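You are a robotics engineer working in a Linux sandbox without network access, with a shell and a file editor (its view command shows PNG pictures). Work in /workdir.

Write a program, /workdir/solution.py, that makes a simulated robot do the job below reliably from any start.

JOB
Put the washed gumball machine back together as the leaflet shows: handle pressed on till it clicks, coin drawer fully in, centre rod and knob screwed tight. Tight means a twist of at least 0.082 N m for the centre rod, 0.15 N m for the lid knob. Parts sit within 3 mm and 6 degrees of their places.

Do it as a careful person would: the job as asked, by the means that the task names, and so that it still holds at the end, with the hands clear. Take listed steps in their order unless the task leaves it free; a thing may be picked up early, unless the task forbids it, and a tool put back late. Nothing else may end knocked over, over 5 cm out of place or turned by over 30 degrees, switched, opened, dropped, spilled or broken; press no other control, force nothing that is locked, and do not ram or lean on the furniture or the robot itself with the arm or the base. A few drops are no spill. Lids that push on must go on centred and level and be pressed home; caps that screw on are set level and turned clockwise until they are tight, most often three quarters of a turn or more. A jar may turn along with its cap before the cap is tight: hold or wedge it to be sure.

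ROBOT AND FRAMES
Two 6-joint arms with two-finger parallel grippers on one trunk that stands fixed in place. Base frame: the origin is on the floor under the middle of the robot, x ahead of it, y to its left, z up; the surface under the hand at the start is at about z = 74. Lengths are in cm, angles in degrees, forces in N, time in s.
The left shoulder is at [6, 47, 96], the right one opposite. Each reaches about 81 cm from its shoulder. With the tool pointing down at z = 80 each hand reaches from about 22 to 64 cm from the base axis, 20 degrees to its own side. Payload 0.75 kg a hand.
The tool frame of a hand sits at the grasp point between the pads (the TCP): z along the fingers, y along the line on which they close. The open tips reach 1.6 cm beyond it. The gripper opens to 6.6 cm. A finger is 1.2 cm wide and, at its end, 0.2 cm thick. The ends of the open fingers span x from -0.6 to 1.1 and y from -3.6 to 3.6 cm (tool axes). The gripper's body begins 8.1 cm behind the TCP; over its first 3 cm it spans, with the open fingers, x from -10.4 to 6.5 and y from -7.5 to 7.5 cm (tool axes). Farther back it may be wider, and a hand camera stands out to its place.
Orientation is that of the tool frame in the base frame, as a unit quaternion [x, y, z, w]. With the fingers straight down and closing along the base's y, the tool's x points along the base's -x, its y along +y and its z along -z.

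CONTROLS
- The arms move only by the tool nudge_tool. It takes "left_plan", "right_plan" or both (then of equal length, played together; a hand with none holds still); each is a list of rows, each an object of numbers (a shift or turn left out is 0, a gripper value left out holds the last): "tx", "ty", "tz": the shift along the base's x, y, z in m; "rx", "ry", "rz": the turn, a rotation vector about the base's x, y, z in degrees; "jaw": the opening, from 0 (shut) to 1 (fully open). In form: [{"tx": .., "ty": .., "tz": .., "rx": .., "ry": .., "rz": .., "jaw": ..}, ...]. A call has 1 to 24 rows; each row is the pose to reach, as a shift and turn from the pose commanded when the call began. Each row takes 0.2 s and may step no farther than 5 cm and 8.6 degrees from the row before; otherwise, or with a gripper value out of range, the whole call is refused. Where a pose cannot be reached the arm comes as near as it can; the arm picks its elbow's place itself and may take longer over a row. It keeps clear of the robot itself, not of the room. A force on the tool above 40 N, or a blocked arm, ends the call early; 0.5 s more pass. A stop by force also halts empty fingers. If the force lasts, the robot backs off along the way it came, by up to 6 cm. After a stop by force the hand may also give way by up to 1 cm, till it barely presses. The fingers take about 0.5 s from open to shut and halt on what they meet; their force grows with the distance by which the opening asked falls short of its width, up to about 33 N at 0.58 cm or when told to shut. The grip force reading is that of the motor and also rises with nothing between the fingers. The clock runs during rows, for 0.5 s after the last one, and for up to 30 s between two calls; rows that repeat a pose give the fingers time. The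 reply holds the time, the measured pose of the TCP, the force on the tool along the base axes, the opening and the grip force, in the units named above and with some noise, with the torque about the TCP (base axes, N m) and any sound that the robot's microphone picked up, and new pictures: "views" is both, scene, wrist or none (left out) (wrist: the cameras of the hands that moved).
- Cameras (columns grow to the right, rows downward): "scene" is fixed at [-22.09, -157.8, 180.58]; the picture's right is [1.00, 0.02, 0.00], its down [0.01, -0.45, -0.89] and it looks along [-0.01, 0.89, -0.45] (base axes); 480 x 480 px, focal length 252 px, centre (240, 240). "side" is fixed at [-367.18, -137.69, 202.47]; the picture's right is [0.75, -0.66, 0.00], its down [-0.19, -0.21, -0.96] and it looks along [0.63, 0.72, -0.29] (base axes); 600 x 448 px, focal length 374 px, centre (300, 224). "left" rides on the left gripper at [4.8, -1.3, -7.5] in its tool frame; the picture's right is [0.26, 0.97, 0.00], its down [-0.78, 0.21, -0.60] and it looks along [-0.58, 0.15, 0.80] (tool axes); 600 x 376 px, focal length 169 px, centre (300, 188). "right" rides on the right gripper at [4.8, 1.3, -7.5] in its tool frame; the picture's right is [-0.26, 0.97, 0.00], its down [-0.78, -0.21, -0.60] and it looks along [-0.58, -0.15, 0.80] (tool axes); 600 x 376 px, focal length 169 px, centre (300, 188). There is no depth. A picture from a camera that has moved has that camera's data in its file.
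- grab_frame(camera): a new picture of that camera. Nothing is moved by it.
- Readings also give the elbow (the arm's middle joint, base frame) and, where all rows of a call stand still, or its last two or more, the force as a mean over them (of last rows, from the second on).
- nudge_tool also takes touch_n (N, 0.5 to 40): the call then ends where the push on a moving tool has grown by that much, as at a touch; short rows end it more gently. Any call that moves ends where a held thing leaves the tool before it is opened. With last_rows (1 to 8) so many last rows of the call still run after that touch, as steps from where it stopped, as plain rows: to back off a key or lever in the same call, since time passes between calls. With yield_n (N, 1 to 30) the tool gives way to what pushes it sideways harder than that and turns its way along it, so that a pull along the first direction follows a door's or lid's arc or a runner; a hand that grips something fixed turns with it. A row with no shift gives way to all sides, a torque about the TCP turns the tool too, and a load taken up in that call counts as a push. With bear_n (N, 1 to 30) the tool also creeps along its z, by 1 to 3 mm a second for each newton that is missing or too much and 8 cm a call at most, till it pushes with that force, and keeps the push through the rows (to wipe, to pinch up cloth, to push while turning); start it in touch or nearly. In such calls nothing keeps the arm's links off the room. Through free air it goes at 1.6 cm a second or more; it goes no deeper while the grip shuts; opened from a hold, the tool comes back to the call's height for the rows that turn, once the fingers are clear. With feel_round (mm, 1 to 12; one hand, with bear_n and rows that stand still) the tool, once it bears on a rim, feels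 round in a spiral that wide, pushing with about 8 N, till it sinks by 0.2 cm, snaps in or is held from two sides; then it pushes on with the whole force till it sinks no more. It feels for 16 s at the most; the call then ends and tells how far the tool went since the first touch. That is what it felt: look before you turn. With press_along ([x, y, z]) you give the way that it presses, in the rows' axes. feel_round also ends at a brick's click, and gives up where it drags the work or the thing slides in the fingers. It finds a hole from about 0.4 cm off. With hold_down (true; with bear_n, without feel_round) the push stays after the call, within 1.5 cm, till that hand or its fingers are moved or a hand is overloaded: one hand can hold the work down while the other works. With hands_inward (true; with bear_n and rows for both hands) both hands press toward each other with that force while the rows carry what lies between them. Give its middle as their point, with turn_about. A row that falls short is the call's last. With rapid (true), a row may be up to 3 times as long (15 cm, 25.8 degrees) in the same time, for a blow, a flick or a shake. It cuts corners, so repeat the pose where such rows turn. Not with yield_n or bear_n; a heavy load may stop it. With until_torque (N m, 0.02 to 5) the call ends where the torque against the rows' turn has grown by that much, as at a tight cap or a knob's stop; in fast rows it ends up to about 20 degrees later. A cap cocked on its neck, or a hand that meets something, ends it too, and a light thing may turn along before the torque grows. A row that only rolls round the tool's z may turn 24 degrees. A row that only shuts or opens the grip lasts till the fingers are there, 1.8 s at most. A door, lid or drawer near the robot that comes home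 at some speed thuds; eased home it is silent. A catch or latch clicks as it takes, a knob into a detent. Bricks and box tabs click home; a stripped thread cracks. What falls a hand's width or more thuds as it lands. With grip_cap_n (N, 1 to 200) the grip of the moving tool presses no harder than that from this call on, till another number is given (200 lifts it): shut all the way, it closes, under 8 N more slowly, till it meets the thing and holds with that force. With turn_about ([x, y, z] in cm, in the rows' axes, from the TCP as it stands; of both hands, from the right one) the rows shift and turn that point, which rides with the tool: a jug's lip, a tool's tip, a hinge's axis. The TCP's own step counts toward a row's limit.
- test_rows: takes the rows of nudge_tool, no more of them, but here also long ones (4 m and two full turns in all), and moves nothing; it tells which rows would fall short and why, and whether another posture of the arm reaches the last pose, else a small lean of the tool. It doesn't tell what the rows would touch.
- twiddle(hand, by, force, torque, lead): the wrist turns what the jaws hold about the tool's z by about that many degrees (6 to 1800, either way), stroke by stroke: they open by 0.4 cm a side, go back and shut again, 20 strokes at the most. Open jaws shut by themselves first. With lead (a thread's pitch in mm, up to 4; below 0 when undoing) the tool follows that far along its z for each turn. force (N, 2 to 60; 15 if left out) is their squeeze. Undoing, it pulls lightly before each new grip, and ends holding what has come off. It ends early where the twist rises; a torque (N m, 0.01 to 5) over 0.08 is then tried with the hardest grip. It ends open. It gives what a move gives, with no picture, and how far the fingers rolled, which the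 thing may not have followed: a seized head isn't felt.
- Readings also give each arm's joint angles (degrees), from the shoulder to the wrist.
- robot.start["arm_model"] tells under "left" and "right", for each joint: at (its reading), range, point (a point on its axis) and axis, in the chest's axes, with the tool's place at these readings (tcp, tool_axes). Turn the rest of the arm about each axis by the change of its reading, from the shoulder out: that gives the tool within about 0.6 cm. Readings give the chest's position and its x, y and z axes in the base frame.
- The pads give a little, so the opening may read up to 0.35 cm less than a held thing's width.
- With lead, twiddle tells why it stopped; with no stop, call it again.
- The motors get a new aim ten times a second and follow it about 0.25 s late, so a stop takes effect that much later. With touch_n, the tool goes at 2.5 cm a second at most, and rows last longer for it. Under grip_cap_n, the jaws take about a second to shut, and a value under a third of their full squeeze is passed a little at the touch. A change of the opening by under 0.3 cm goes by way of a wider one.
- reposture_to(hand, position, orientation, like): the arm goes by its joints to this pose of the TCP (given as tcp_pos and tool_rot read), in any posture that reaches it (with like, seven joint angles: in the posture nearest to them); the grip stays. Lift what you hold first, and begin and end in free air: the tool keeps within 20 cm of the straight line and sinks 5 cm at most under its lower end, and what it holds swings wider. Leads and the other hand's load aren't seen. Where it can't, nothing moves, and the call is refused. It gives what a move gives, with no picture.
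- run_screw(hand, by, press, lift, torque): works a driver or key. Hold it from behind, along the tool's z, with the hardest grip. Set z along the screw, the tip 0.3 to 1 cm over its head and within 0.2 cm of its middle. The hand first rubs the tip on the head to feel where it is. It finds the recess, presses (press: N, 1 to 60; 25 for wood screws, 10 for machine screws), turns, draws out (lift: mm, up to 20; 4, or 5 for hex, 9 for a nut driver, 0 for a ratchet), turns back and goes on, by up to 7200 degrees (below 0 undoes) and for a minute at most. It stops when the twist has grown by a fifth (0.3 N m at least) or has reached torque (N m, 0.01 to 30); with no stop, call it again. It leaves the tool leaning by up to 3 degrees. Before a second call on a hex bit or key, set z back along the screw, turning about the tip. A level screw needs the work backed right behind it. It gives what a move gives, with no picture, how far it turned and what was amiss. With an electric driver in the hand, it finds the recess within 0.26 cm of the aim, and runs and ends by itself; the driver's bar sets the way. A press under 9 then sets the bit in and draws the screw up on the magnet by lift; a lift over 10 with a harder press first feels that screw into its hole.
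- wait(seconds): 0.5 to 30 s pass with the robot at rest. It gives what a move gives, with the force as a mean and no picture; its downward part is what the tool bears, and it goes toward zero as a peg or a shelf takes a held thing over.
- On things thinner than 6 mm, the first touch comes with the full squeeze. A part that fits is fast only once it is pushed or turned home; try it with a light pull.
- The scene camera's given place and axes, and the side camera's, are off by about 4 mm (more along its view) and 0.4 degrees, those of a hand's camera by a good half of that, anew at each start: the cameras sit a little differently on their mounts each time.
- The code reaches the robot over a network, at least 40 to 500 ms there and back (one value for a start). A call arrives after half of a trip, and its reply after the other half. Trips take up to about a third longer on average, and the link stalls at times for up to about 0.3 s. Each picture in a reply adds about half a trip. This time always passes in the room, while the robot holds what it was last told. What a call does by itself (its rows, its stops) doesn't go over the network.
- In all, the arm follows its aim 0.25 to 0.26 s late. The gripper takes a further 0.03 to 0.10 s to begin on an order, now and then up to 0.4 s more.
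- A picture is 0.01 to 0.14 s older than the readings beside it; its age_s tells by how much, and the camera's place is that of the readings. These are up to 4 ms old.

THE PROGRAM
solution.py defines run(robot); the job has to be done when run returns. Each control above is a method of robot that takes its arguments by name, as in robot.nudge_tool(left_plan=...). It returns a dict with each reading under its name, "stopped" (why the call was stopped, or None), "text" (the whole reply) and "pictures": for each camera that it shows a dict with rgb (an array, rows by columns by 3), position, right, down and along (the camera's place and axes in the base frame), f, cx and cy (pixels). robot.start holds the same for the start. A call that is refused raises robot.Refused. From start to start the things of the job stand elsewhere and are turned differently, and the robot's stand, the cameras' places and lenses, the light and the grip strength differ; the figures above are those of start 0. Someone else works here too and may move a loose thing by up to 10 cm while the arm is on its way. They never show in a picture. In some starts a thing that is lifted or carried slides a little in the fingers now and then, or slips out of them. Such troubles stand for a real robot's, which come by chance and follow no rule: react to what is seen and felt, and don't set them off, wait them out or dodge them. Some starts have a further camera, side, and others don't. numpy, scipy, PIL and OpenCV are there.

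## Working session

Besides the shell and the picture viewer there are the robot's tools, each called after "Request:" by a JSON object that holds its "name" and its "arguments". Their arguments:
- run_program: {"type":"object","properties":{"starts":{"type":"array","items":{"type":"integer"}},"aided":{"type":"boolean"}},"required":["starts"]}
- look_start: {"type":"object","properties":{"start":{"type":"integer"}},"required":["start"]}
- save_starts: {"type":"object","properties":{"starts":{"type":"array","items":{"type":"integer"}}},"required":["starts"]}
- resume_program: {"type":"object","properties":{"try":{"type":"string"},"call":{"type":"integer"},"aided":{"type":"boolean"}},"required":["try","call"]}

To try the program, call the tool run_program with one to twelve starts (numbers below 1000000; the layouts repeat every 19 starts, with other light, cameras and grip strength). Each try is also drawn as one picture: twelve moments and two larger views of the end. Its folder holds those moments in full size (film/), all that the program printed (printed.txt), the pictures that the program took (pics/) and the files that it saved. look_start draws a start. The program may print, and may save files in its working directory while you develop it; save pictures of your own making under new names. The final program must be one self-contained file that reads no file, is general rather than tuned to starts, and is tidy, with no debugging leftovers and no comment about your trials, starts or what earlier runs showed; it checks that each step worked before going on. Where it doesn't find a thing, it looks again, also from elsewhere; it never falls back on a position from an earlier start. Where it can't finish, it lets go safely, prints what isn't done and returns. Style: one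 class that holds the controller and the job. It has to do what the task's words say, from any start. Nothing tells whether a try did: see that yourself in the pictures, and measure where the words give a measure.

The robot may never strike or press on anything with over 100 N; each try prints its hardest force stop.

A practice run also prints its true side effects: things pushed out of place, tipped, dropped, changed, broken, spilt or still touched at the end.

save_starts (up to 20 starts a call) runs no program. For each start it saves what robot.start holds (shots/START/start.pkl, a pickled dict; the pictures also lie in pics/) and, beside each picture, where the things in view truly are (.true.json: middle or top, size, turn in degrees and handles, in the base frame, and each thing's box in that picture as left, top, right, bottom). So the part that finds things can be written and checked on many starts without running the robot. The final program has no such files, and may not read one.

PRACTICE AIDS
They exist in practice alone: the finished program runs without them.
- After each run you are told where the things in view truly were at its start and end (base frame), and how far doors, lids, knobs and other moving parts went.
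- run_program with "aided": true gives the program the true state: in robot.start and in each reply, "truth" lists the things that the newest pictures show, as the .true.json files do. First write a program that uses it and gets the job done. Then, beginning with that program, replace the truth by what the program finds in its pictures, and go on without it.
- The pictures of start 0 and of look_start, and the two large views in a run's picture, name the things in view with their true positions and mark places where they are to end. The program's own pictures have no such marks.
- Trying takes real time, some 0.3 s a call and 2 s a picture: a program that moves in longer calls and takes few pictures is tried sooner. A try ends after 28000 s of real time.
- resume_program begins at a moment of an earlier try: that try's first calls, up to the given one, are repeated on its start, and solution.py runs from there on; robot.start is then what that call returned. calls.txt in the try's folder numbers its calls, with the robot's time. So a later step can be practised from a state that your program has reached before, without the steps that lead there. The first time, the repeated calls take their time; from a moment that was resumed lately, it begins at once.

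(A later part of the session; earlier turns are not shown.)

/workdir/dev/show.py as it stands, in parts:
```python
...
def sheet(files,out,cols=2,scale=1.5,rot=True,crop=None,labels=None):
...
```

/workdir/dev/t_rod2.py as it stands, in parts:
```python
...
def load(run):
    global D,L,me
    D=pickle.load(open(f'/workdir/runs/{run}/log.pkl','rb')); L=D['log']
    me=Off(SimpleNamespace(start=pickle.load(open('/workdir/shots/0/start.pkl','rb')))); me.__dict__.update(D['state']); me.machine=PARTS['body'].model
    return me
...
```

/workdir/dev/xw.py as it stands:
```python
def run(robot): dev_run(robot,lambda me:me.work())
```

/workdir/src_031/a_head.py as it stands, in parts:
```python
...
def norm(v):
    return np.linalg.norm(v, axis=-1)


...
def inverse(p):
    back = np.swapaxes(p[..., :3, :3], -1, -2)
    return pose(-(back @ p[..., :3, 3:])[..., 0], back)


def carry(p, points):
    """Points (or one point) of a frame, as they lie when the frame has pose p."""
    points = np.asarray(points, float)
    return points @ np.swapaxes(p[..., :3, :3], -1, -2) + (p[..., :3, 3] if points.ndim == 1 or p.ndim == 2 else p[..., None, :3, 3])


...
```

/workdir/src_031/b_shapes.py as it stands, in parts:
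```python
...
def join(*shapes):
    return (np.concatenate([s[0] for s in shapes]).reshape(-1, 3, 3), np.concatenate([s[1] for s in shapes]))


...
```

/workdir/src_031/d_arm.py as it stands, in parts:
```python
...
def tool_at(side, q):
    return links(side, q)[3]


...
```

View /tmp/a.png

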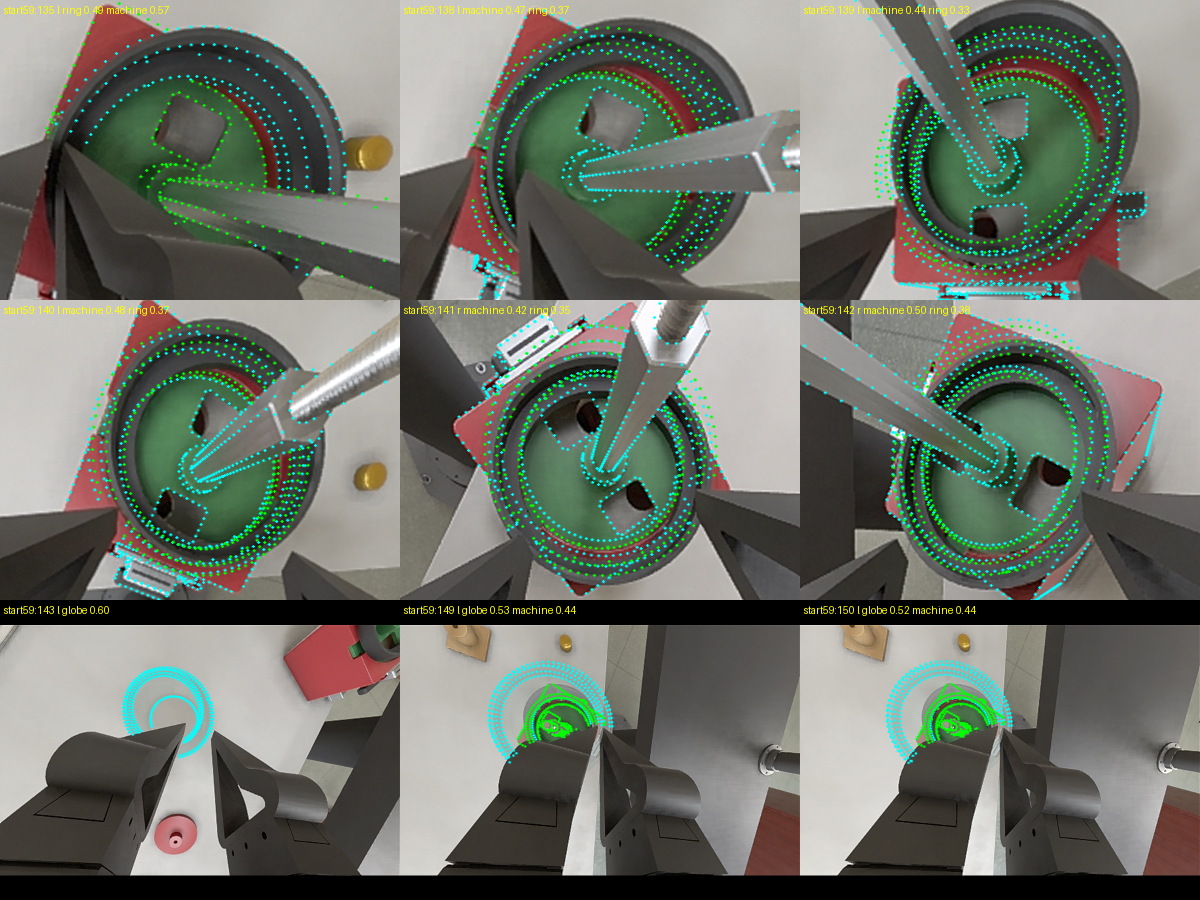

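```bash
cd /workdir && cat > dev/stat.py <<'E'
import re,glob,sys,numpy as np,collections
np.set_printoptions(precision=2,suppress=True,linewidth=200)
S=collections.defaultdict(list)
for f in sorted(sum([glob.glob('/workdir/runs/%s_*/notes.txt'%r) for r in sys.argv[1].split(',')],[])):
    name=None; run=f.split('/')[-2].replace('_start','s')
    for l in open(f):
        m=re.search(r'INSTALL (\w+)',l)
        if m: name=m[1]; ent=0; last=None; fits={}; t0=int(l[1:].split()[0])
        if 'offset enter' in l: ent+=1; first=l
        if 'offset' in l: last=l
        m=re.search(r'fit (\w+) pic (\d+) score (\S+) weight (\S+)',l)
        if m and name and m[1]==name: fits.setdefault(int(m[2]),[]).append(float(m[3]))
        if 'inspected' in l and name: ins=l.split(name,1)[-1].strip(); w=max(fits[max(fits)]) if fits else 0
        if ' TRUE ' in l and name: tr=re.search(r'in body (\[.*?\]).*?tilt (\d+)',l).groups()
        if ' DONE ' in l and last and name in sys.argv[2].split(','):
            S[name].append('%s t%d enter %d last %s | worth %.2f %s true %s %s'%(run,int(l[1:].split()[0])-t0,ent,' '.join(re.findall(r'\[[^\]c]*\]',last)[:2]),w,ins,*tr))
for n,v in S.items(): print(n); print('\n'.join(v))
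E
python dev/stat.py 031,034 ring,globe
```

```text
ring
031s38 t93 enter 2 last [0.01 0.01 0.06] [-1.   0.2 -0.2] | worth 0.60 [-0.03 -0.02  0.    0.57 -1.3   0.31] true [ 0.03 -0.12  9.4 ] 0
031s44 t388 enter 30 last [0.1  0.66 0.03] [-0.2  1.6  0.1] | worth 0.57 [0.02 0.02 0.05 0.52 0.65 0.05] true [ 0.03 -0.    9.4 ] 0
031s50 t150 enter 7 last [0.05 0.01 0.06] [-1.2 -0.5 -0.2] | worth 0.52 [ 0.05 -0.02 -0.05 -0.79  0.59  0.72] true [0.1  0.03 9.4 ] 0
031s51 t78 enter 2 last [-0.05  0.02  0.06] [-0.7  0.1  0.6] | worth 0.59 [-0.01 -0.02  0.01  0.59 -0.6  -0.17] true [0.04 0.01 9.4 ] 0
031s52 t77 enter 1 last [ 0.   -0.03  0.06] [-0.4  0.2  0.2] | worth 0.54 [-0.02 -0.02  0.    0.25 -0.63 -0.06] true [ 0.02 -0.04  9.4 ] 0
031s53 t67 enter 1 last [0.06 0.06 0.13] [-0.9 -0.3 -0.5] | worth 0.55 [ 0.06 -0.   -0.03 -0.31  0.42  0.31] true [-0.04  0.05  9.4 ] 0
031s54 t66 enter 2 last [ 0.03 -0.02  0.05] [ 0.2 -0.7  0.6] | worth 0.53 [ 0.06 -0.05 -0.07 -0.71  1.    0.32] true [-0.15 -0.03  9.4 ] 0
031s55 t65 enter 1 last [0.06 0.01 0.03] [-1.4  0.2  0.3] | worth 0.54 [ 0.02 -0.   -0.03 -0.99  0.46  0.27] true [-0.02 -0.08  9.4 ] 0
034s57 t69 enter 1 last [ 0.04 -0.02 -0.05] [-0.9 -0.5 -0.4] | worth 0.55 [ 0.   -0.    0.   -0.01 -0.53  0.49] true [-0.01 -0.04  9.4 ] 0
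034s58 t111 enter 4 last [0.04 0.18 0.15] [0.1 0.  0.3] | worth 0.55 [-0.01  0.04  0.03 -0.03 -0.33 -0.39] true [ 0.05 -0.09  9.4 ] 0
034s60 t82 enter 2 last [-0.07  0.07  0.06] [-1.1  0.1  0.1] | worth 0.59 [-0.05 -0.    0.02  0.26 -0.92  0.45] true [-0.12 -0.01  9.4 ] 0
034s61 t69 enter 2 last [ 0.06  0.02 -0.06] [-0.6 -0.7 -0.2] | worth 0.53 [-0.02  0.02  0.02 -0.52 -0.77 -0.23] true [-0.06 -0.12  9.4 ] 0
034s62 t72 enter 1 last [ 0.09  0.03 -0.17] [-0.5 -0.3  0.4] | worth 0.59 [ 0.03  0.01 -0.05 -0.43 -0.29  0.08] true [ 0.05 -0.09  9.4 ] 0
034s63 t78 enter 2 last [0.03 0.06 0.  ] [-0.4 -0.6 -0.3] | worth 0.52 [ 0.    0.05  0.02 -1.11 -0.01  0.23] true [0.05 0.01 9.4 ] 0
034s64 t79 enter 1 last [ 0.11 -0.08 -0.07] [-1.4 -0.1 -0.4] | worth 0.61 [ 0.01  0.04  0.05 -0.33 -0.31  0.28] true [0.04 0.11 9.4 ] 0
034s65 t75 enter 2 last [-0.05  0.03  0.1 ] [-0.6  0.1  0.2] | worth 0.55 [-0.02  0.    0.03  0.49  0.25 -0.54] true [-0.01  0.05  9.4 ] 0
034s66 t77 enter 2 last [0.05 0.05 0.09] [-1.  -1.2 -0.4] | worth 0.51 [ 0.02  0.03 -0.02 -0.7  -0.48  0.41] true [0.05 0.18 9.4 ] 0
globe
031s38 t69 enter 1 last [-0.09  0.01  0.01] [-0.3  0.8  0.6] | worth 0.65 [-0.09  0.09  0.01  0.65  0.6  -0.07] true [-0.09  0.04 14.3 ] 0
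031s44 t75 enter 1 last [-0.23 -0.03  0.02] [0.  0.4 0.1] | worth 0.60 [-0.12  0.   -0.04  0.02  0.78 -0.26] true [ 0.03 -0.1  14.3 ] 0
031s50 t86 enter 1 last [ 0.11 -0.03  0.07] [-0.5 -0.3 -0.4] | worth 0.59 [ 0.09  0.   -0.01 -0.02 -0.63  0.15] true [ 0.04 -0.04 14.3 ] 0
031s51 t68 enter 1 last [0.1  0.04 0.07] [ 0.  -0.4 -0. ] | worth 0.61 [ 0.13  0.01 -0.03  0.09 -0.87  0.42] true [ 0.02  0.11 14.3 ] 0
031s52 t68 enter 1 last [0.14 0.06 0.12] [-0.3 -0.3  0.2] | worth 0.61 [ 0.07 -0.04 -0.   -0.4  -0.44  0.29] true [ 0.1 -0.1 14.3] 0
031s53 t75 enter 1 last [-0.11 -0.16  0.  ] [-0.5  0.4  0.6] | worth 0.61 [-0.1   0.08 -0.02  0.69  0.71 -0.22] true [-0.04  0.05 14.3 ] 0
031s54 t57 enter 1 last [ 0.15 -0.12  0.15] [-0.4 -0.3 -0. ] | worth 0.55 [ 0.1  -0.    0.01 -0.   -0.76 -0.05] true [-0.15 -0.03 14.3 ] 0
031s55 t108 enter 1 last [-0.22  0.17  0.06] [ 0.3  0.5 -0.2] | worth 0.56 [-0.11 -0.07 -0.02 -0.6   0.87 -0.12] true [ 0.08 -0.11 14.3 ] 0
034s57 t68 enter 1 last [ 0.05 -0.05  0.08] [-0.5 -0.4 -0.3] | worth 0.65 [ 0.06  0.   -0.   -0.02 -0.56 -0.05] true [ 0.07  0.02 14.3 ] 0
034s58 t81 enter 1 last [ 0.02 -0.07  0.05] [-0.3  0.2  0. ] | worth 0.58 [ 0.02 -0.07 -0.02 -0.6  -0.13  0.62] true [-0.04 -0.04 14.3 ] 0
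034s59 t566 enter 25 last [-0.55 -0.1   0.33] [-0.8  0.9  0.8] | worth 0.65 [-0.13  0.12  0.12  0.7   1.27 -0.07] true [ 0.13  0.   14.6 ] 3
034s60 t86 enter 2 last [-0.04 -0.07  0.13] [-0.2 -0.3  0.1] | worth 0.62 [ 0.05 -0.02  0.01 -0.18 -0.72  0.13] true [ 0.02 -0.04 14.3 ] 0
034s61 t78 enter 1 last [-0.08 -0.1   0.09] [-1.3  0.7  0.3] | worth 0.58 [-0.06 -0.04 -0.08 -0.25  0.23  0.03] true [-0.06 -0.12 14.3 ] 0
034s62 t74 enter 1 last [0.02 0.03 0.02] [-0.2  0.2  0.1] | worth 0.65 [ 0.01  0.04 -0.01  0.26 -0.05  0.01] true [ 0.    0.05 14.3 ] 0
034s63 t70 enter 1 last [-0.01  0.08  0.11] [-0.2  0.2 -0.2] | worth 0.60 [0.   0.05 0.01 0.34 0.04 0.25] true [-0.04 -0.1  14.3 ] 0
034s64 t74 enter 1 last [-0.06 -0.12 -0.03] [-0.2  0.3  0.1] | worth 0.65 [-0.04 -0.02 -0.02 -0.13  0.26 -0.17] true [-0.05 -0.   14.3 ] 0
034s65 t68 enter 1 last [0.11 0.09 0.14] [0.3 0.  1.1] | worth 0.67 [ 0.1   0.01  0.02  0.02 -0.87 -0.03] true [-0.06  0.14 14.3 ] 0
034s66 t75 enter 1 last [-0.09 -0.02  0.04] [-0.3  0.2 -0.1] | worth 0.47 [-0.1  -0.09 -0.   -0.64  0.59  0.23] true [ 0.    0.05 14.3 ] 0
```

```bash
cd /workdir && python dev/stat.py 031,034 drawer,chute,plate,handle,wheel,baffle,lid | sed -E 's/ last .*\| worth/ w/; s/ \[.*true.*\] / tilt/' | awk 'NF==1{printf "\n%s: ",$1} NF>1{printf "%s:%s/%s/%s ",substr($1,5),substr($2,2),$4,$6}'; echo; grep -v -E "head pan|   fit |examine" runs/034_start60/notes.txt | sed -n '/INSTALL baffle/,/DONE baffle/p' | cut -c1-190 | head -30;  sed -n '/    def command/,/    def roll/p' src/g_core.py
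```

```text
drawer: 38:260/2/0.73 44:110/1/0.69 50:193/2/0.56 51:163/1/0.70 52:155/2/0.60 53:160/1/0.72 54:184/1/0.86 55:265/2/0.54 56:162/1/0.63 57:255/2/0.64 58:140/2/0.74 59:196/1/0.70 60:249/2/0.66 61:112/1/0.60 62:104/1/0.74 63:98/1/0.66 64:287/1/0.65 65:58/1/0.76 66:179/1/0.63 
chute: 38:163/2/0.58 44:108/1/0.68 50:100/1/0.62 51:109/1/0.74 52:157/1/0.55 53:84/2/0.67 54:136/1/0.57 55:153/2/0.73 56:137/1/0.77 57:175/1/0.54 58:165/1/0.66 59:84/1/0.69 60:130/1/0.71 61:118/1/0.60 62:206/1/0.72 63:123/1/0.70 64:85/2/0.68 65:117/1/0.65 66:141/3/0.59 
plate: 38:113/2/0.51 44:99/2/0.70 50:480/13/0.59 51:70/1/0.73 52:79/2/0.47 53:103/1/0.77 54:127/2/0.58 55:76/1/0.66 56:99/1/0.66 57:125/2/0.51 58:81/1/0.57 59:116/3/0.79 60:111/1/0.70 61:108/1/0.53 62:121/1/0.63 63:93/1/0.64 64:72/1/0.68 65:99/1/0.78 66:70/1/0.76 
wheel: 38:63/2/0.93 44:68/4/0.91 50:139/5/0.93 51:107/2/0.87 52:76/4/0.95 53:162/2/0.93 54:62/2/0.89 55:57/2/0.93 56:60/2/0.89 57:66/2/0.94 58:73/2/0.94 59:142/2/0.93 60:60/2/0.93 61:75/2/0.91 62:89/3/0.94 63:103/2/0.94 64:121/2/0.92 65:92/2/0.85 66:101/2/0.90 
baffle: 38:72/1/0.65 44:56/1/0.72 50:54/2/0.68 51:73/1/0.81 52:47/1/0.67 53:65/2/0.71 54:67/1/0.78 55:53/1/0.82 56:67/2/0.81 57:65/1/0.61 58:74/1/0.69 59:77/2/0.83 60:50/2/0.75 61:73/2/0.68 62:52/1/0.79 63:41/1/0.73 64:61/1/0.75 65:47/1/0.76 66:52/2/0.78 
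lid: 38:69/2/0.80 44:64/2/0.79 50:61/2/0.71 51:57/2/0.74 52:64/2/0.76 53:68/2/0.78 54:62/2/0.85 55:64/2/0.84 57:62/2/0.78 58:74/4/0.87 59:66/2/0.78 60:66/2/0.82 61:57/2/0.80 62:66/2/0.81 63:61/3/0.76 64:72/2/0.87 65:59/2/0.72 66:58/2/0.73 
[835 c381 p105] INSTALL baffle
[835 c381 p105]   take baffle right lean 10.00 cost 0.26
[859 c392 p107]     gap 2.12 of 2.26
[861 c394 p108]   fetched baffle hold [-0.01 -0.02 -0.04  0.11  0.39  0.34]
[890 c407 p111]      offset enter [-0.    0.11  0.82] [ 0.2 -0.   0.1] [-0. -2.  2.]
[890 c407 p111]     stir
[895 c409 p112]      offset enter [0.08 0.15 0.59] [ 2.2 -2.4  3.5] [-0. 13.  1.]
[895 c409 p112]      offset push_home [0.08 0.15 0.59] [ 2.2 -2.4  3.5] [-0. 13.  1.]
[900 c411 p113]      offset push_home [0.09 0.15 0.46] [ 2.5 -3.5  1.2] [ -1. -11.   2.]
[904 c413 p114]      offset push_home [0.08 0.15 0.44] [ 2.5 -3.5  1.3] [-1. -9.  7.]
[909 c415 p115]      offset push_home [0.08 0.16 0.42] [ 2.8 -3.4  1.1] [ -1. -10.  13.]
[909 c415 p115]      offset push_home [0.08 0.16 0.42] [ 2.8 -3.4  1.1] [ -1. -10.  13.]
[925 c423 p118]   inspected baffle [ 0.07  0.16  0.47  1.36 -4.09  1.21]
[925 c423 p118]       TRUE baffle in body [-0.01 -0.18  9.4 ] yaw -178.00 tilt 5 body [31.9, -6.6, 78.5] 151.00 0
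[925 c423 p118] TROUBLE the baffle plate lies askew install < install < persist
[931 c426 p118] INSTALL baffle
[931 c426 p118]   take baffle right lean 10.00 cost 0.20
[950 c434 p120]     gap 2.12 of 2.26
[952 c436 p121]   fetched baffle hold [ 0.01 -0.   -0.05  0.14  0.26 -0.11]
[965 c445 p124]      offset enter [-0.03  0.17  0.84] [ 0.7 -0.2 -0.1] [-1. -7.  1.]
[965 c445 p124]     stir
[970 c447 p125]      offset enter [ 0.16 -0.11  0.49] [-3.5 -3.7 -0.3] [ 1. -6. -2.]
[970 c447 p125]      offset push_home [ 0.16 -0.11  0.49] [-3.5 -3.7 -0.3] [ 1. -6. -2.]
[975 c449 p126]      offset push_home [-0.    0.09  0.08] [ 0.3 -0.2 -0. ] [2. 2. 2.]
[981 c453 p127]   inspected baffle [-0.02  0.04  0.1  -0.1  -0.16  0.08]
[981 c453 p127]       TRUE baffle in body [ 0.08 -0.13  8.9 ] yaw -180.00 tilt 0 body [31.9, -6.6, 78.5] 151.00 0
[981 c453 p127] DONE baffle
    def command(self, control, arm, **arguments):
        """Calls a control that moves the arm by itself, after which its aim is known only roughly."""
        self.take_readings(getattr(self.robot, control)(**arguments))
        arm.aim, arm.aim_known = arm.read, False
        if arm.held and ('left the tool' in (self.reply['stopped'] or '') or arm.gap < min(0.12, arm.held_gap - 0.25)):
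            self.lose_hold(arm)

    def lose_hold(self, arm):
        name, arm.held, arm.job = arm.held, None, None
        self.new_spot(name, self.tool(arm) @ arm.hold)
        self.lose(name, 'slipped out of the fingers')

    def lose(self, name, why):
        """Ends the step; the part has to be found again."""
        self.lost |= {name, 'rest'} if name == 'rod' else {name}
        self.views = []
        raise RuntimeError('the %s %s' % (PARTS[name].title, why))

    def send(self, arm, aims, gap=None, turn_limit=8.3, **options):
        """Rows that aim the joints at these readings. Tells whether they ran to their end."""
        corners = np.r_[[arm.aim], aims]
        poses = tool_at(arm.side, corners)
        steps = step_between(poses[:-1], poses[1:])
        turns = np.maximum(norm(steps[:, 3:]), np.abs(np.diff(corners, axis=0)).max(1))
        pieces = np.maximum(norm(steps[:, :3]) / 4.8, turns / turn_limit).astype(int) + 1
        aims = np.concatenate([np.linspace(a, b, n + 1)[1:] for a, b, n in zip(corners, aims, pieces)])
        for rows in np.array_split(aims, -(-len(aims) // 24)):
            origin, poses = tool_at(arm.side, arm.aim), tool_at(arm.side, rows)
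            steps = np.c_[(poses[:, :3, 3] - origin[:3, 3]) / 100, rotvec(poses @ inverse(origin))]
            plan = [dict(zip(('tx', 'ty', 'tz', 'rx', 'ry', 'rz'), step.tolist())) for step in steps]
            if gap is not None:
                plan[0]['jaw'], gap = float(np.clip(gap / OPEN, 0, 1)), None
            known = arm.aim_known
            self.command('nudge_tool', arm, **{arm.side + '_plan': plan}, **options)
            if self.reply['stopped']:
                return False
            if 'out of reach' not in self.reply['text']:
                arm.aim, arm.aim_known = rows[-1], known
        return True

    def slack(self, arm, q):
        """By how much the joints' aim must differ from their readings for the arm to bear only itself."""
        return arm.friction[:, 0] + DROOP * gravity_loads(arm.side, q)

    def follow(self, arm, path, gap=None, free=True, force=(0, 0, 0)):
        """Moves through rows of joint angles, each aim leading by the friction that the joint has to overcome."""
        if not arm.aim_known:
            self.reposture(arm, self.angles(arm))
        readings, way, ways = self.readings_for(arm, path), np.zeros(6), []
        steps = np.diff(np.r_[[arm.read], readings], axis=0)
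        for step, ahead in zip(steps, np.cumsum(steps[::-1], 0)[::-1]):
            way = np.where(np.abs(step) + np.abs(ahead) > 0.03, np.sign(step), way)
            ways.append(way)
        play = arm.friction[:, 1] + DRAG * np.abs(gravity_loads(arm.side, readings))
        push = lead_for(arm.side, readings[-1], force)
        aims = readings + self.slack(arm, readings) + np.array(ways) * play
        rest = readings[-1] + self.slack(arm, readings[-1]) + push
        aims = np.r_[aims, aims[-1] + np.outer([0.33, 0.67, 1], push)] if push.any() else aims
        done = self.send(arm, np.r_[aims, aims[-1:], aims[-1:], [rest]], gap)
        if done and free and arm.aim_known:
            self.learn_friction(arm, way, readings[-1] - arm.read, np.abs(steps).sum(0))
            arm.aim_known = np.abs(readings[-1] - arm.read).max() < 1.5
        return done

    def learn_friction(self, arm, way, shortfall, distance):
        """Kalman step for the middle and half width of each joint's dead band."""
        doubt = arm.friction_doubt + np.diag([1, 0.3]) * (PLAY ** 2 * (0.01 + 0.08 * min(distance.max() / 20, 1)))[:, None, None]
        slope = np.stack([np.abs(way), way], 1)
        cross = (doubt @ slope[..., None])[..., 0]
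        gain = cross / (dot(slope, cross) + 0.13 ** 2 + (0.1 * min(distance.max() / 10, 1)) ** 2)[:, None]
        arm.friction += gain * np.clip(shortfall, -0.6, 0.6)[:, None]
        arm.friction = np.c_[np.clip(arm.friction[:, 0], -1.3, 1.3), np.clip(arm.friction[:, 1], 0.2 * PLAY, 2 * PLAY)]
        arm.friction_doubt = doubt - gain[:, :, None] * cross[:, None]

    def paced(self, arm, corners, pace):
        """Rows along a line through joint space, at most pace cm apart, that start and end gently."""
        part = np.linspace(0, 1, 41)[1:, None]
        q = np.concatenate([corners[:1]] + [a + part * (b - a) for a, b in zip(corners, corners[1:])])
        tools = tool_at(arm.side, q)
        steps = step_between(tools[:-1], tools[1:])
        rows = np.max([norm(steps[:, :3]) / pace, norm(steps[:, 3:]) / min(2 * pace, 6.5),
                       np.abs(np.diff(q, axis=0)).max(1) / 8], 0)
        rows = np.r_[0, np.cumsum(rows + 1e-9)]
        count = int(np.ceil(rows[-1])) + 2 * (rows[-1] > 1.5)
        speed = np.minimum(np.minimum(np.arange(1, count + 1), np.arange(count, 0, -1)) / 3, 1)
        at = np.cumsum(speed) / speed.sum() * rows[-1]
        return np.stack([np.interp(at, rows, joint) for joint in q.T], 1)

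    def line(self, arm, start, end, q=None):
        """Joint angles along a straight line of the tool."""
        step = step_between(start, end)
        count = int(max(norm(step[:3]) / 2, norm(step[3:]) / 6)) + 2
        path = [self.angles(arm) if q is None else q]
        for tool in moved(start, np.linspace(0, 1, count)[:, None] * step):
            path.append(posture_near(arm.side, tool, path[-1]))
        return np.array(path[1:])

    def slide(self, arm, tool, pace=1.5, gap=None, free=True, force=(0, 0, 0)):
        """Moves the tool along a straight line, and then pushes with the force."""
        path = self.line(arm, self.tool(arm), tool)
        if leeway(path).min() < -9:
            raise RuntimeError('a short move lies out of reach')
        return self.follow(arm, self.paced(arm, path, pace), gap, free, force)

    def settle(self, arm, tool, point=PINCH, within=0.05, axes=np.eye(3), tries=7, free=True):
        """Corrects the tool's pose till a point of it (tool frame) lies within the given distances along the axes."""
        weights = np.eye(6) / 0.7
        weights[:3, :3] = tool[:3, :3].T @ axes / within
        for _ in range(tries):
            q = self.angles(arm)
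            miss = step_between(tool_at(arm.side, q + np.r_[np.zeros((1, 6)), np.eye(6)]) @ pose(point), tool @ pose(point)) @ weights
            if norm(miss[0, :3]) < 1 and norm(miss[0, 3:]) < 1.3:
                break
            slope, effort = (miss[0] - miss[1:]).T, np.diag([0.1, 0.3, 0.3, 0.3, 0.3, 0.3])
            for stiff in (1e4, 0):
                step = np.linalg.solve(slope.T @ slope + effort + np.diag([0, stiff, 0, 0, 0, 0]), slope.T @ miss[0])
                if norm((miss[0] - slope @ step)[3:]) < 0.9:
                    break
            step = np.where(np.abs(step) < 0.025, 0, step)
            self.follow(arm, self.paced(arm, np.array([q, q + step]), 0.5), free=free)

    def roll(self, arm, angle, turn_limit=23, **options):
```

```bash
cd /workdir && for f in runs/03[14]_*/notes.txt; do echo -n "${f:5:3}s${f:14:2}: "; sed -n '/INSTALL ring/,/DONE ring/p' $f | grep "offset enter" | head -6 | python -c "
import sys,re,numpy as np
for l in sys.stdin:
    a=[np.array(x.split(),float) for x in re.findall(r'\[([^\]c]*)\]',l)]
    print('z%.2f top%.2f lat%.2f |'%(a[0][2],a[0][2]+4.7*np.radians(np.hypot(*a[1][:2])),np.hypot(*a[0][:2])),end=' ')
print()"; done
```

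```text
031s38: z0.27 top0.48 lat0.00 | z0.09 top0.14 lat0.04 | 
031s44: z0.57 top0.79 lat0.29 | z0.52 top0.69 lat0.39 | z0.47 top0.68 lat0.19 | z0.43 top0.68 lat0.31 | z0.53 top0.75 lat0.39 | z0.51 top0.75 lat0.34 | 
031s49: 
031s50: z0.45 top0.61 lat0.41 | z0.36 top0.54 lat0.24 | z0.46 top0.60 lat0.14 | z0.47 top0.68 lat0.44 | z0.21 top0.30 lat0.09 | z0.21 top0.26 lat0.10 | 
031s51: z0.30 top0.47 lat0.03 | z0.14 top0.17 lat0.11 | 
031s52: z0.05 top0.11 lat0.05 | 
031s53: z0.16 top0.25 lat0.04 | 
031s54: z0.43 top0.72 lat0.20 | z0.08 top0.18 lat0.01 | 
031s55: z0.05 top0.08 lat0.16 | 
031s56: z0.67 top0.99 lat0.20 | z0.55 top0.70 lat0.22 | z0.52 top0.76 lat0.19 | z0.59 top0.78 lat0.19 | z0.60 top0.80 lat0.24 | z0.60 top0.81 lat0.17 | 
034s57: z-0.06 top-0.04 lat0.04 | 
034s58: z0.37 top0.48 lat0.12 | z0.27 top0.49 lat0.00 | z0.25 top0.29 lat0.15 | z0.21 top0.27 lat0.19 | 
034s59: z0.18 top0.39 lat0.07 | 
034s60: z0.27 top0.51 lat0.07 | z0.14 top0.15 lat0.10 | 
034s61: z0.22 top0.34 lat0.04 | z0.13 top0.16 lat0.01 | 
034s62: z-0.05 top-0.03 lat0.08 | 
034s63: z0.26 top0.53 lat0.18 | z0.05 top0.08 lat0.10 | 
034s64: z0.13 top0.14 lat0.06 | 
034s65: z0.33 top0.50 lat0.04 | z0.09 top0.13 lat0.06 | 
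034s66: z0.41 top0.61 lat0.31 | z0.14 top0.24 lat0.07 | 
```

```bash
cd /workdir && cat > /tmp/t.py <<'E'
exec(open('/workdir/dev/off.py').read())
import re
for f in sorted(glob.glob('/workdir/runs/03[14]_*/')):
    W=pickle.load(open(f+'log.pkl','rb'))['wr']; out=[]
    for a,b in zip(W,W[1:]):
        if b['held'] in('rod','knob') and a['side']==b['side']:
            T=tool_at(b['side'],np.r_[[a['aim']],b['rows']]); z=T[:,2,3]-T[0,2,3]; r0,r1=tool_at(b['side'],np.array([a['read'],b['read']]))
            if .55<z[-1]<.85 and norm((T[-1]-T[0])[:2,3])<.25 and len(b['rows'])<10 and abs(b['rows'][-1][5]-a['aim'][5])<1:
                out.append('%s lead %.1f rise %.2f F %.0f>%.0f %s'%(b['held'],z.max(),(r1-r0)[2,3],a['F'][2],b['F'][2],'' if b['ok'] else 'STOP'))
    print(f[-12:],' | '.join(out))
E
OMP_NUM_THREADS=1 python /tmp/t.py
```

```text
031_start38/ rod lead 0.6 rise -0.01 F -1>-5  | rod lead 2.1 rise 0.12 F -5>-8  | knob lead 0.6 rise 0.00 F 7>-12  | knob lead 2.0 rise 0.13 F -12>-20  | knob lead 1.9 rise 0.14 F 4>-6 
031_start44/ rod lead 0.7 rise -0.01 F -9>3  | rod lead 2.1 rise 0.17 F 3>-15  | knob lead 0.7 rise -0.00 F -2>2  | knob lead 0.8 rise 0.10 F 2>-10 
031_start49/ 
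031_start50/ rod lead 2.2 rise 0.30 F -5>-10  | knob lead 1.7 rise 0.04 F -5>-13 
031_start51/ rod lead 0.7 rise 0.01 F 1>-6  | rod lead 2.0 rise 0.08 F -6>-13  | knob lead 0.7 rise 0.00 F 0>-3  | knob lead 1.9 rise 0.11 F -3>-18 
031_start52/ rod lead 0.7 rise 0.01 F -0>1  | rod lead 2.0 rise 0.11 F 1>-10  | knob lead 0.9 rise 0.06 F -2>-16  | knob lead 0.6 rise 0.01 F 0>-4 
031_start53/ rod lead 0.7 rise -0.00 F 6>-2  | rod lead 2.1 rise 0.10 F -2>-14  | knob lead 2.1 rise 0.12 F 1>-18 
031_start54/ rod lead 0.7 rise 0.02 F 7>-7  | rod lead 2.2 rise 0.10 F -7>-5  | knob lead 0.6 rise -0.00 F 6>-2  | knob lead 0.7 rise 0.03 F -2>-13 
031_start55/ rod lead 0.6 rise 0.01 F 7>-0  | rod lead 1.8 rise 0.03 F -0>-5  | knob lead 0.6 rise 0.01 F 6>-2  | knob lead 2.1 rise 0.04 F -2>-5 
031_start56/ rod lead 0.6 rise 0.01 F 4>-4  | rod lead 2.0 rise 0.08 F -4>-14 
034_start57/ rod lead 0.7 rise 0.00 F -0>-0  | rod lead 2.1 rise 0.10 F -0>-16  | knob lead 0.6 rise -0.00 F -1>-12  | knob lead 0.8 rise 0.03 F -12>-20 
034_start58/ rod lead 0.7 rise 0.00 F 7>5  | rod lead 1.9 rise 0.09 F 5>-11  | knob lead 0.6 rise -0.06 F 5>9  | knob lead 0.8 rise 0.26 F 9>-5 
034_start59/ rod lead 0.7 rise 0.01 F -0>-3  | rod lead 2.0 rise 0.23 F -3>-15  | knob lead 2.1 rise 0.22 F 10>-2  | knob lead 0.8 rise 0.01 F -1>3  | knob lead 1.9 rise 0.58 F 3>-1  | knob lead 0.7 rise 0.01 F 5>1  | knob lead 2.2 rise 0.79 F 1>1  | knob lead 0.9 rise 0.91 F -5>6  | knob lead 0.8 rise -0.00 F -4>10  | knob lead 0.9 rise 0.65 F 10>-2  | knob lead 0.8 rise 0.02 F 4>-6  | knob lead 0.9 rise 0.61 F -6>4  | knob lead 0.7 rise -0.18 F 10>2 
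034_start60/ rod lead 0.6 rise 0.01 F 2>4  | rod lead 1.8 rise 0.02 F 4>-5  | knob lead 1.7 rise 0.05 F 1>-16 
034_start61/ rod lead 0.6 rise -0.00 F 4>0  | rod lead 1.8 rise 0.03 F 0>-8  | knob lead 1.7 rise 0.79 F 2>-4  | knob lead 1.7 rise 0.08 F 7>-17 
034_start62/ rod lead 0.6 rise 0.01 F 2>4  | rod lead 1.8 rise 0.10 F 4>-9  | knob lead 0.6 rise 0.00 F 0>-2  | knob lead 1.7 rise 0.07 F -2>-18 
034_start63/ rod lead 0.6 rise 0.00 F -4>-8  | rod lead 2.0 rise 0.13 F -8>-12  | knob lead 0.6 rise 0.00 F -0>5  | knob lead 1.8 rise 0.06 F 5>-12 
034_start64/ rod lead 0.7 rise -0.00 F 6>4  | rod lead 2.1 rise 0.09 F 4>-11  | knob lead 0.6 rise 0.00 F 12>-6  | knob lead 2.0 rise 0.07 F -6>-4 STOP
034_start65/ rod lead 0.7 rise 0.00 F 1>0  | rod lead 2.2 rise 0.24 F 0>-9  | knob lead 0.7 rise 0.01 F -2>-8  | knob lead 2.0 rise 0.04 F -8>5 STOP
034_start66/ rod lead 0.7 rise 0.01 F 7>2  | rod lead 2.1 rise 0.08 F 2>-14  | knob lead 0.7 rise 0.00 F -0>-5  | knob lead 2.0 rise 0.38 F -5>-10  | knob lead 0.7 rise 0.01 F -5>-13  | knob lead 2.0 rise 0.27 F -13>-18 
```

```bash
cd /workdir && grep -v -E "head pan|   fit |examine|offset" runs/034_start59/notes.txt | sed -n '/INSTALL knob/,$p' | cut -c1-170 | head -110
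```

```text
[1884 c921 p189] INSTALL knob
[1884 c921 p189]   take knob right lean 0.00 cost 0.84
[1908 c933 p191]     gap 2.49 of 2.56
[1910 c935 p192]   fetched knob hold [ 0.11  0.08  0.06  1.07 -1.72 -0.11]
[1910 c936 p192]   <nudge_tool> stopped in row 11 (right hand): the held thing left the tool; the commanded pose is now the measured one
[1913 c936 p192]   gaps [0.01, 3.79]
[1913 c936 p192] TROUBLE the lid knob slipped out of the fingers lose < lose < lose_hold < command < send
[1919 c940 p192] FIND knob
[1922 c942 p193]   identify knob False lie [1] [ 43.47 -13.57] -129.39 views [192] cpu 4.58
[1931 c944 p194]   identify knob False lie [1] [ 43.52 -13.56] -133.92 views [192, 193] cpu 3.40
[1939 c946 p195]   identify knob True lie [1] [ 43.51 -13.55] -133.11 views [192, 193, 194] cpu 3.45
[1958 c954 p199]   identify knob True lie [1] [ 43.72 -13.84] 48.49 views [195, 196, 197, 198] cpu 4.16
[1958 c954 p199]   found [ 43.05 -13.24  75.23] 48.49
[1958 c954 p199]    truth knob [44.0, -13.1, 75.3] yaw 50.00 tilt 87 [73.4, 77.1]
[1958 c954 p199] MOVE knob 7.06 [ 38.55 -19.59] up [0. 0. 1.]
[1958 c954 p199]   take knob right lean 47.00 cost 7.06
[1979 c961 p201]     gap 2.51 of 2.56
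[2002 c972 p204]    truth knob [39.5, -18.8, 74.9] yaw 157.00 tilt 180 [74.0, 75.8]
[2002 c972 p204] INSTALL knob
[2002 c972 p204]   take knob right lean 0.00 cost 0.84
[2006 c974 p205]   gaps [4.32, 3.79]
[2006 c974 p205] TROUBLE the lid knob is not where it was lose < lose < sight < take < take
[2011 c977 p205] FIND body
[2015 c979 p206]   identify body False lie [0] [34.36 -4.76] -116.93 views [205] cpu 18.30
[2045 c983 p207]   identify body True lie [0] [34.39 -4.78] -116.97 views [205, 206] cpu 14.13
[2045 c983 p207]   found [34.39 -4.78 73.95] -116.97
[2045 c983 p207]    truth body [34.5, -4.1, 78.5] yaw -117.00 tilt 0 [74.0, 83.0]
[2045 c983 p207] FIND knob
[2070 c987 p208]   identify knob True lie [0] [ 38.95 -19.33] 0.81 views [205, 206, 207] cpu 3.06
[2091 c995 p212]   identify knob True lie [0] [ 38.88 -19.31] -0.77 views [208, 209, 210, 211] cpu 3.05
[2091 c995 p212]   found [ 38.88 -19.31  73.95] -0.77
[2091 c995 p212]    truth knob [39.5, -18.8, 74.9] yaw 157.00 tilt 180 [74.0, 75.8]
[2091 c995 p212] INSTALL knob
[2091 c995 p212]   take knob right lean 0.00 cost 0.74
[2111 c1005 p214]     gap 2.52 of 2.56
[2113 c1007 p215]   fetched knob hold [ 0.03  0.17  0.21  3.1  -0.05 -0.01]
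[2165 c1024 p217]     stroke True 283.87 z 23.57 gap 2.41
[2171 c1028 p217]   <nudge_tool> heard: thud
[2206 c1039 p218]     stroke True 319.06 z 22.38 gap 2.49
[2222 c1047 p219]   gaps [0.42, 0.01]
[2222 c1047 p219] TROUBLE the lid knob is not on its thread lose < lose < regrip < screw < screw_in
[2227 c1050 p219] FIND knob
[2231 c1052 p220]   identify knob False
[2236 c1054 p221]   identify knob False
[2246 c1057 p222]   identify knob False
[2254 c1059 p223]   identify knob False
[2261 c1061 p224]   identify knob True lie [0] [58.33 -4.34] -0.05 views [219, 220, 221, 222, 223] cpu 5.76
[2282 c1069 p228]   identify knob False lie [0] [58.19 -4.48] -0.13 views [224, 225, 226, 227] cpu 3.90
[2282 c1069 p228]   found [58.19 -4.48 73.95] -0.13
[2282 c1069 p228]    truth knob [58.6, -3.9, 74.9] yaw -98.00 tilt 180 [74.0, 75.8]
[2282 c1069 p228] INSTALL knob
[2282 c1069 p228] MOVE knob 4.83 [ 35.61 -21.96] up [0. 0. 1.]
[2282 c1069 p228]   take knob right lean 30.00 cost 4.83
[2303 c1080 p230]     gap 2.51 of 2.56
[2303 c1081 p230]   <nudge_tool> stopped in row 9 (right hand): the held thing left the tool; the commanded pose is now the measured one
[2306 c1081 p230]   gaps [0.0, 0.01]
[2306 c1081 p230] TROUBLE the lid knob slipped out of the fingers lose < lose < lose_hold < command < send
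[2312 c1085 p230] FIND knob
[2317 c1087 p231]   identify knob False lie [0] [58.5  -4.46] -0.82 views [230] cpu 1.67
[2324 c1089 p232]   identify knob True lie [2] [58.3 -4.6] -91.10 views [230, 231] cpu 2.20
[2345 c1098 p236]   identify knob False lie [2] [58.36 -4.5 ] 122.18 views [232, 233, 234, 235] cpu 3.50
[2345 c1098 p236]   found [58.36 -4.5  75.75] 0.00
[2345 c1098 p236]    truth knob [58.7, -4.1, 74.9] yaw -93.00 tilt 180 [74.0, 75.8]
[2345 c1098 p236] MOVE knob 30.87 [ 55.8  -11.68] up [ 0.  0. -1.]
[2345 c1098 p236]   take knob right lean 150.00 cost 30.87
[2367 c1107 p238]     gap 2.54 of 2.56
[2382 c1117 p241]    truth knob [56.6, -11.1, 74.9] yaw -95.00 tilt 180 [74.0, 75.8]
[2382 c1117 p241] MOVE knob 29.75 [ 53.68 -10.24] up [ 0.  0. -1.]
[2382 c1117 p241]   take knob right lean 150.00 cost 29.75
[2393 c1123 p243]     gap 2.52 of 2.56
[2407 c1133 p246]    truth knob [54.4, -9.6, 74.9] yaw -97.00 tilt 180 [74.0, 75.8]
[2407 c1133 p246] MOVE knob 29.40 [50.82 -9.62] up [ 0.  0. -1.]
[2407 c1133 p246]   take knob right lean 150.00 cost 29.40
[2426 c1144 p248]     gap 2.53 of 2.56
[2443 c1154 p251]    truth knob [51.5, -9.0, 74.9] yaw -56.00 tilt 180 [74.0, 75.8]
[2443 c1154 p251] MOVE knob 30.06 [ 41.59 -17.32] up [ 0.  0. -1.]
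[2443 c1154 p251]   take knob right lean 150.00 cost 30.06
[2455 c1160 p253]     gap 2.56 of 2.56
[2471 c1170 p256] MOVE knob 29.40 [ 37.71 -21.64] up [ 0.  0. -1.]
[2471 c1170 p256]   take knob right lean 135.00 cost 29.40
[2485 c1177 p258]     gap 2.52 of 2.56
[2501 c1187 p261] TROUBLE the lid knob does not stand up stand_up < persist
[2507 c1190 p261] FIND body
[2512 c1192 p262]   identify body False lie [0] [34.  -6.5] -119.79 views [261] cpu 27.13
[2543 c1194 p263]   identify body False lie [0] [34.27 -4.79] -119.47 views [261, 262] cpu 28.57
[2584 c1198 p264]   identify body False lie [0] [34.27 -4.72] -118.76 views [261, 262, 263] cpu 21.01
[2614 c1201 p265]   identify body True lie [0] [34.25 -4.73] -118.94 views [261, 262, 263, 264] cpu 17.73
[2614 c1201 p265]   found [34.25 -4.73 73.95] -118.94
[2614 c1201 p265] FIND knob
[2636 c1203 p266]   identify knob True lie [0] [ 37.96 -21.44] 0.33 views [261, 262, 263, 264, 265] cpu 4.42
[2659 c1212 p270]   identify knob True lie [0] [ 37.87 -21.45] 2.69 views [266, 267, 268, 269] cpu 5.60
[2659 c1212 p270]   found [ 37.87 -21.45  73.95] 2.69
[2659 c1212 p270] INSTALL knob
[2659 c1212 p270]   take knob right lean 0.00 cost 0.73
[2685 c1222 p272]     gap 2.46 of 2.56
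[2688 c1224 p273]   fetched knob hold [-0.08  0.08  0.19  0.37  0.41 -0.01]
[2728 c1235 p275]     stroke True 306.12 z 23.62 gap 2.46
[2764 c1251 p276]     stroke True 300.09 z 23.60 gap 2.46
[2804 c1267 p277]     stroke True 300.80 z 23.56 gap 2.50
[2840 c1283 p278]     stroke True 300.81 z 23.37 gap 2.48
[2879 c1299 p279]     stroke True 299.92 z 22.86 gap 2.48
[2927 c1315 p280]     stroke True 299.97 z 22.68 gap 2.48
[2933 c1320 p280]   <nudge_tool> heard: thud
[2954 c1326 p281]   gaps [0.43, 0.01]
[2954 c1326 p281] TROUBLE the lid knob is not on its thread lose < lose < regrip < screw < screw_in
[2959 c1329 p281] FIND knob
[2963 c1331 p282]   identify knob False
[2967 c1333 p283]   identify knob False
[2975 c1335 p284]   identify knob False
[2983 c1337 p285]   identify knob False
```

```bash
cd /workdir && sed -n '/^def knob_shape/,/^$/p' src/c_parts.py; cat > /tmp/t.py <<'E'
exec(open('/workdir/dev/t_rod2.py').read().split("if __name__")[0])
ims=[];lab=[]
def crop(run,ids):
    me=load(run)
    for i in ids:
        e=L[i]; t=e['truth'].get('knob')
        if not t: continue
        im=cv2.imdecode(e['rgb'],1); b=t['box'] if 'box' in t else [v for k,v in t.items() if 'box' in k][0]
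        c=np.array([(b[0]+b[2])/2,(b[1]+b[3])/2]); r=int(max(b[2]-b[0],b[3]-b[1])*.7)+2
        p=cv2.getRectSubPix(im,(2*r,2*r),tuple(map(float,c))); ims.append(cv2.resize(p,(200,200),interpolation=cv2.INTER_CUBIC)); lab.append('%s:%d t%d %dpx'%(run[-2:],i,t['tilt'],r/.7))
crop('034_start59',[189,190,195,196,197,198,200,203,208,209,210,211,213,224,225,226,227,232,233,234,235,266,267,268])
sheet(ims,'/tmp/a.png',6,1,False,labels=lab); print(L[190]['truth']['knob'])
E
OMP_NUM_THREADS=1 python /tmp/t.py; grep -v -E "head pan|   fit |offset|examine" runs/033_start2/notes.txt | sed -n '/TEST knob/,/END knob/p' | grep -E "MOVE|truth|identify" | cut -c1-150
```

```text
def knob_shape():
    return lathe([(1.28, 0), (1.28, 1.38), (0.85, 1.7), (0, 1.8)])

[273 c93 p29] MOVE knob 6.47 [26.06 28.84] up [0. 1. 0.]
[324 c114 p34]    truth knob [27.3, 29.6, 75.3] yaw 120.00 tilt 90 [73.4, 77.1]
[324 c114 p34] MOVE knob 5.57 [27.11 26.63] up [0. 1. 0.]
[355 c130 p39]    truth knob [27.9, 27.6, 75.3] yaw 147.00 tilt 90 [73.4, 77.1]
[355 c130 p39] MOVE knob 5.43 [31.39 32.39] up [0. 1. 0.]
[390 c149 p44]    truth knob [32.6, 33.0, 75.3] yaw 127.00 tilt 87 [73.4, 77.1]
[435 c168 p48]   identify knob False lie [0] [28.32 14.74] 1.78 views [47] cpu 1.71
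[441 c170 p49]   identify knob False lie [0] [28.32 14.98] -0.25 views [47, 48] cpu 2.68
[448 c172 p50]   identify knob False lie [0] [28.35 15.1 ] 1.27 views [47, 48, 49] cpu 3.60
[455 c174 p51]   identify knob False lie [0] [28.36 15.1 ] 2.40 views [47, 48, 49, 50] cpu 3.33
[483 c184 p55]   identify knob True lie [2] [28.29 15.27] -176.61 views [51, 52, 53, 54] cpu 3.71
[483 c184 p55]    truth knob [28.7, 15.5, 74.9] yaw 166.00 tilt 180 [74.0, 75.8]
[483 c184 p55] MOVE knob 18.62 [37.13 37.13] up [0. 1. 0.]
[531 c203 p60]    truth knob [37.5, 36.5, 75.3] yaw -31.00 tilt 87 [73.9, 76.6]
[531 c203 p60] MOVE knob 19.45 [35.56  7.65] up [0. 0. 1.]
[574 c223 p65]    truth knob [36.0, 7.7, 74.9] yaw 5.00 tilt 0 [74.0, 75.8]Traceback (most recent call last):
  File "/tmp/t.py", line 11, in <module>
    crop('034_start59',[189,190,195,196,197,198,200,203,208,209,210,211,213,224,225,226,227,232,233,234,235,266,267,268])
    ~~~~^^^^^^^^^^^^^^^^^^^^^^^^^^^^^^^^^^^^^^^^^^^^^^^^^^^^^^^^^^^^^^^^^^^^^^^^^^^^^^^^^^^^^^^^^^^^^^^^^^^^^^^^^^^^^^^^^
  File "/tmp/t.py", line 8, in crop
    im=cv2.imdecode(e['rgb'],1); b=t['box'] if 'box' in t else [v for k,v in t.items() if 'box' in k][0]
                                                               ~~~~~~~~~~~~~~~~~~~~~~~~~~~~~~~~~~~~~~^^^
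IndexError: list index out of range
```

View /tmp/a.png

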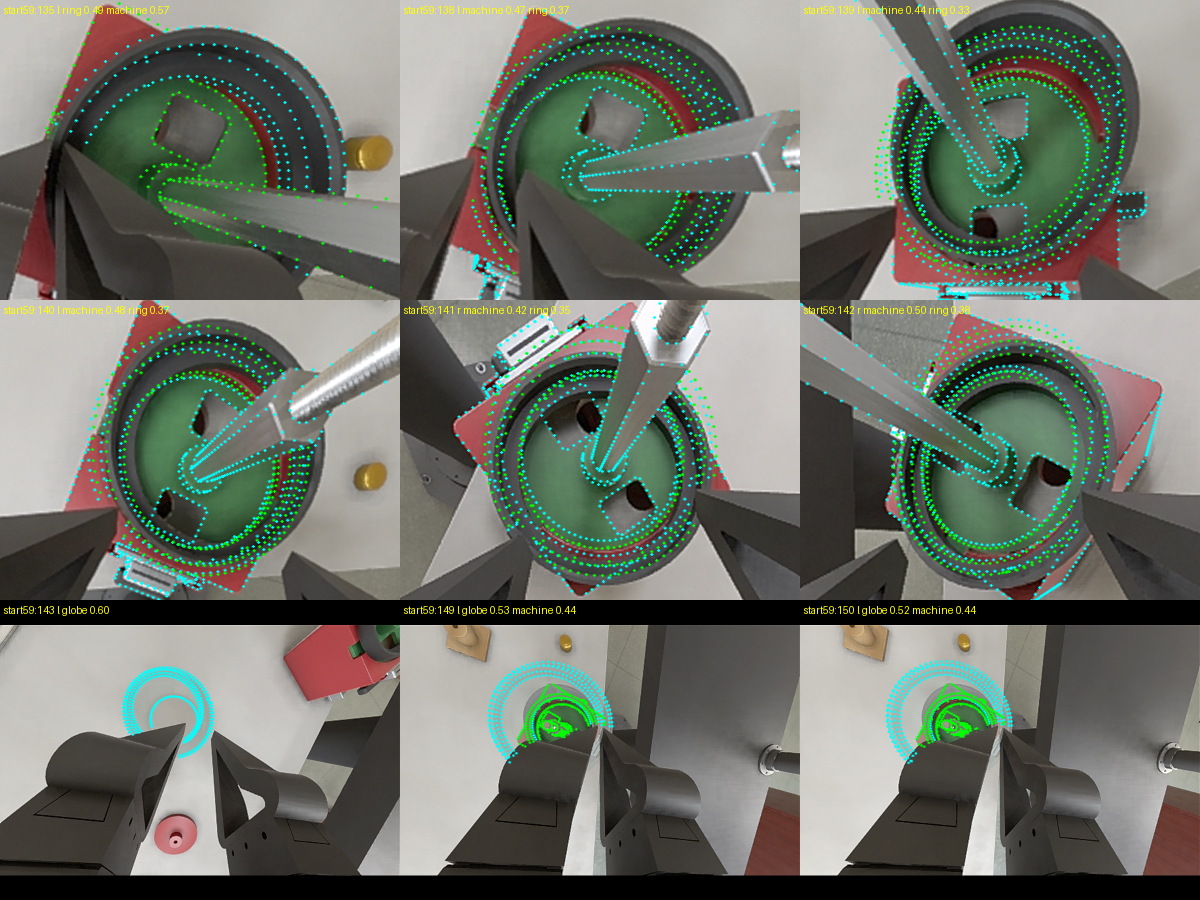

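```bash
cd /workdir && cat > dev/crop.py <<'E'
exec(open('/workdir/dev/t_rod2.py').read().split("if __name__")[0])
ims=[];lab=[]
def crop(run,ids,name,size):
    me=load(run)
    for i in ids:
        e=L[i]; t=e['truth'].get(name)
        if not t: continue
        im=cv2.imdecode(e['rgb'],1); p=carry(inverse(e['camera']),np.array(t['centre'])-(.45,.5,0)*np.ones(3)*OFF); c=p[:2]/p[2]*e['f']+e['centre']; r=int(size*e['f']/p[2])
        p=cv2.getRectSubPix(im,(2*r,2*r),tuple(map(float,c))); ims.append(cv2.resize(p,(200,200),interpolation=cv2.INTER_CUBIC)); lab.append('%s:%d t%d %dpx'%(run[-2:],i,t['tilt'],r))
OFF=1
if __name__=='__main__':
  crop('034_start59',[189,190,195,196,197,198,200,203,208,209,210,211,213,224,225,226,227,232,233,234,235,266,267,268],'knob',2.6)
  sheet(ims,'/tmp/a.png',6,1,False,labels=lab)
E
OMP_NUM_THREADS=1 python dev/crop.py
```

```text
(no output)
```

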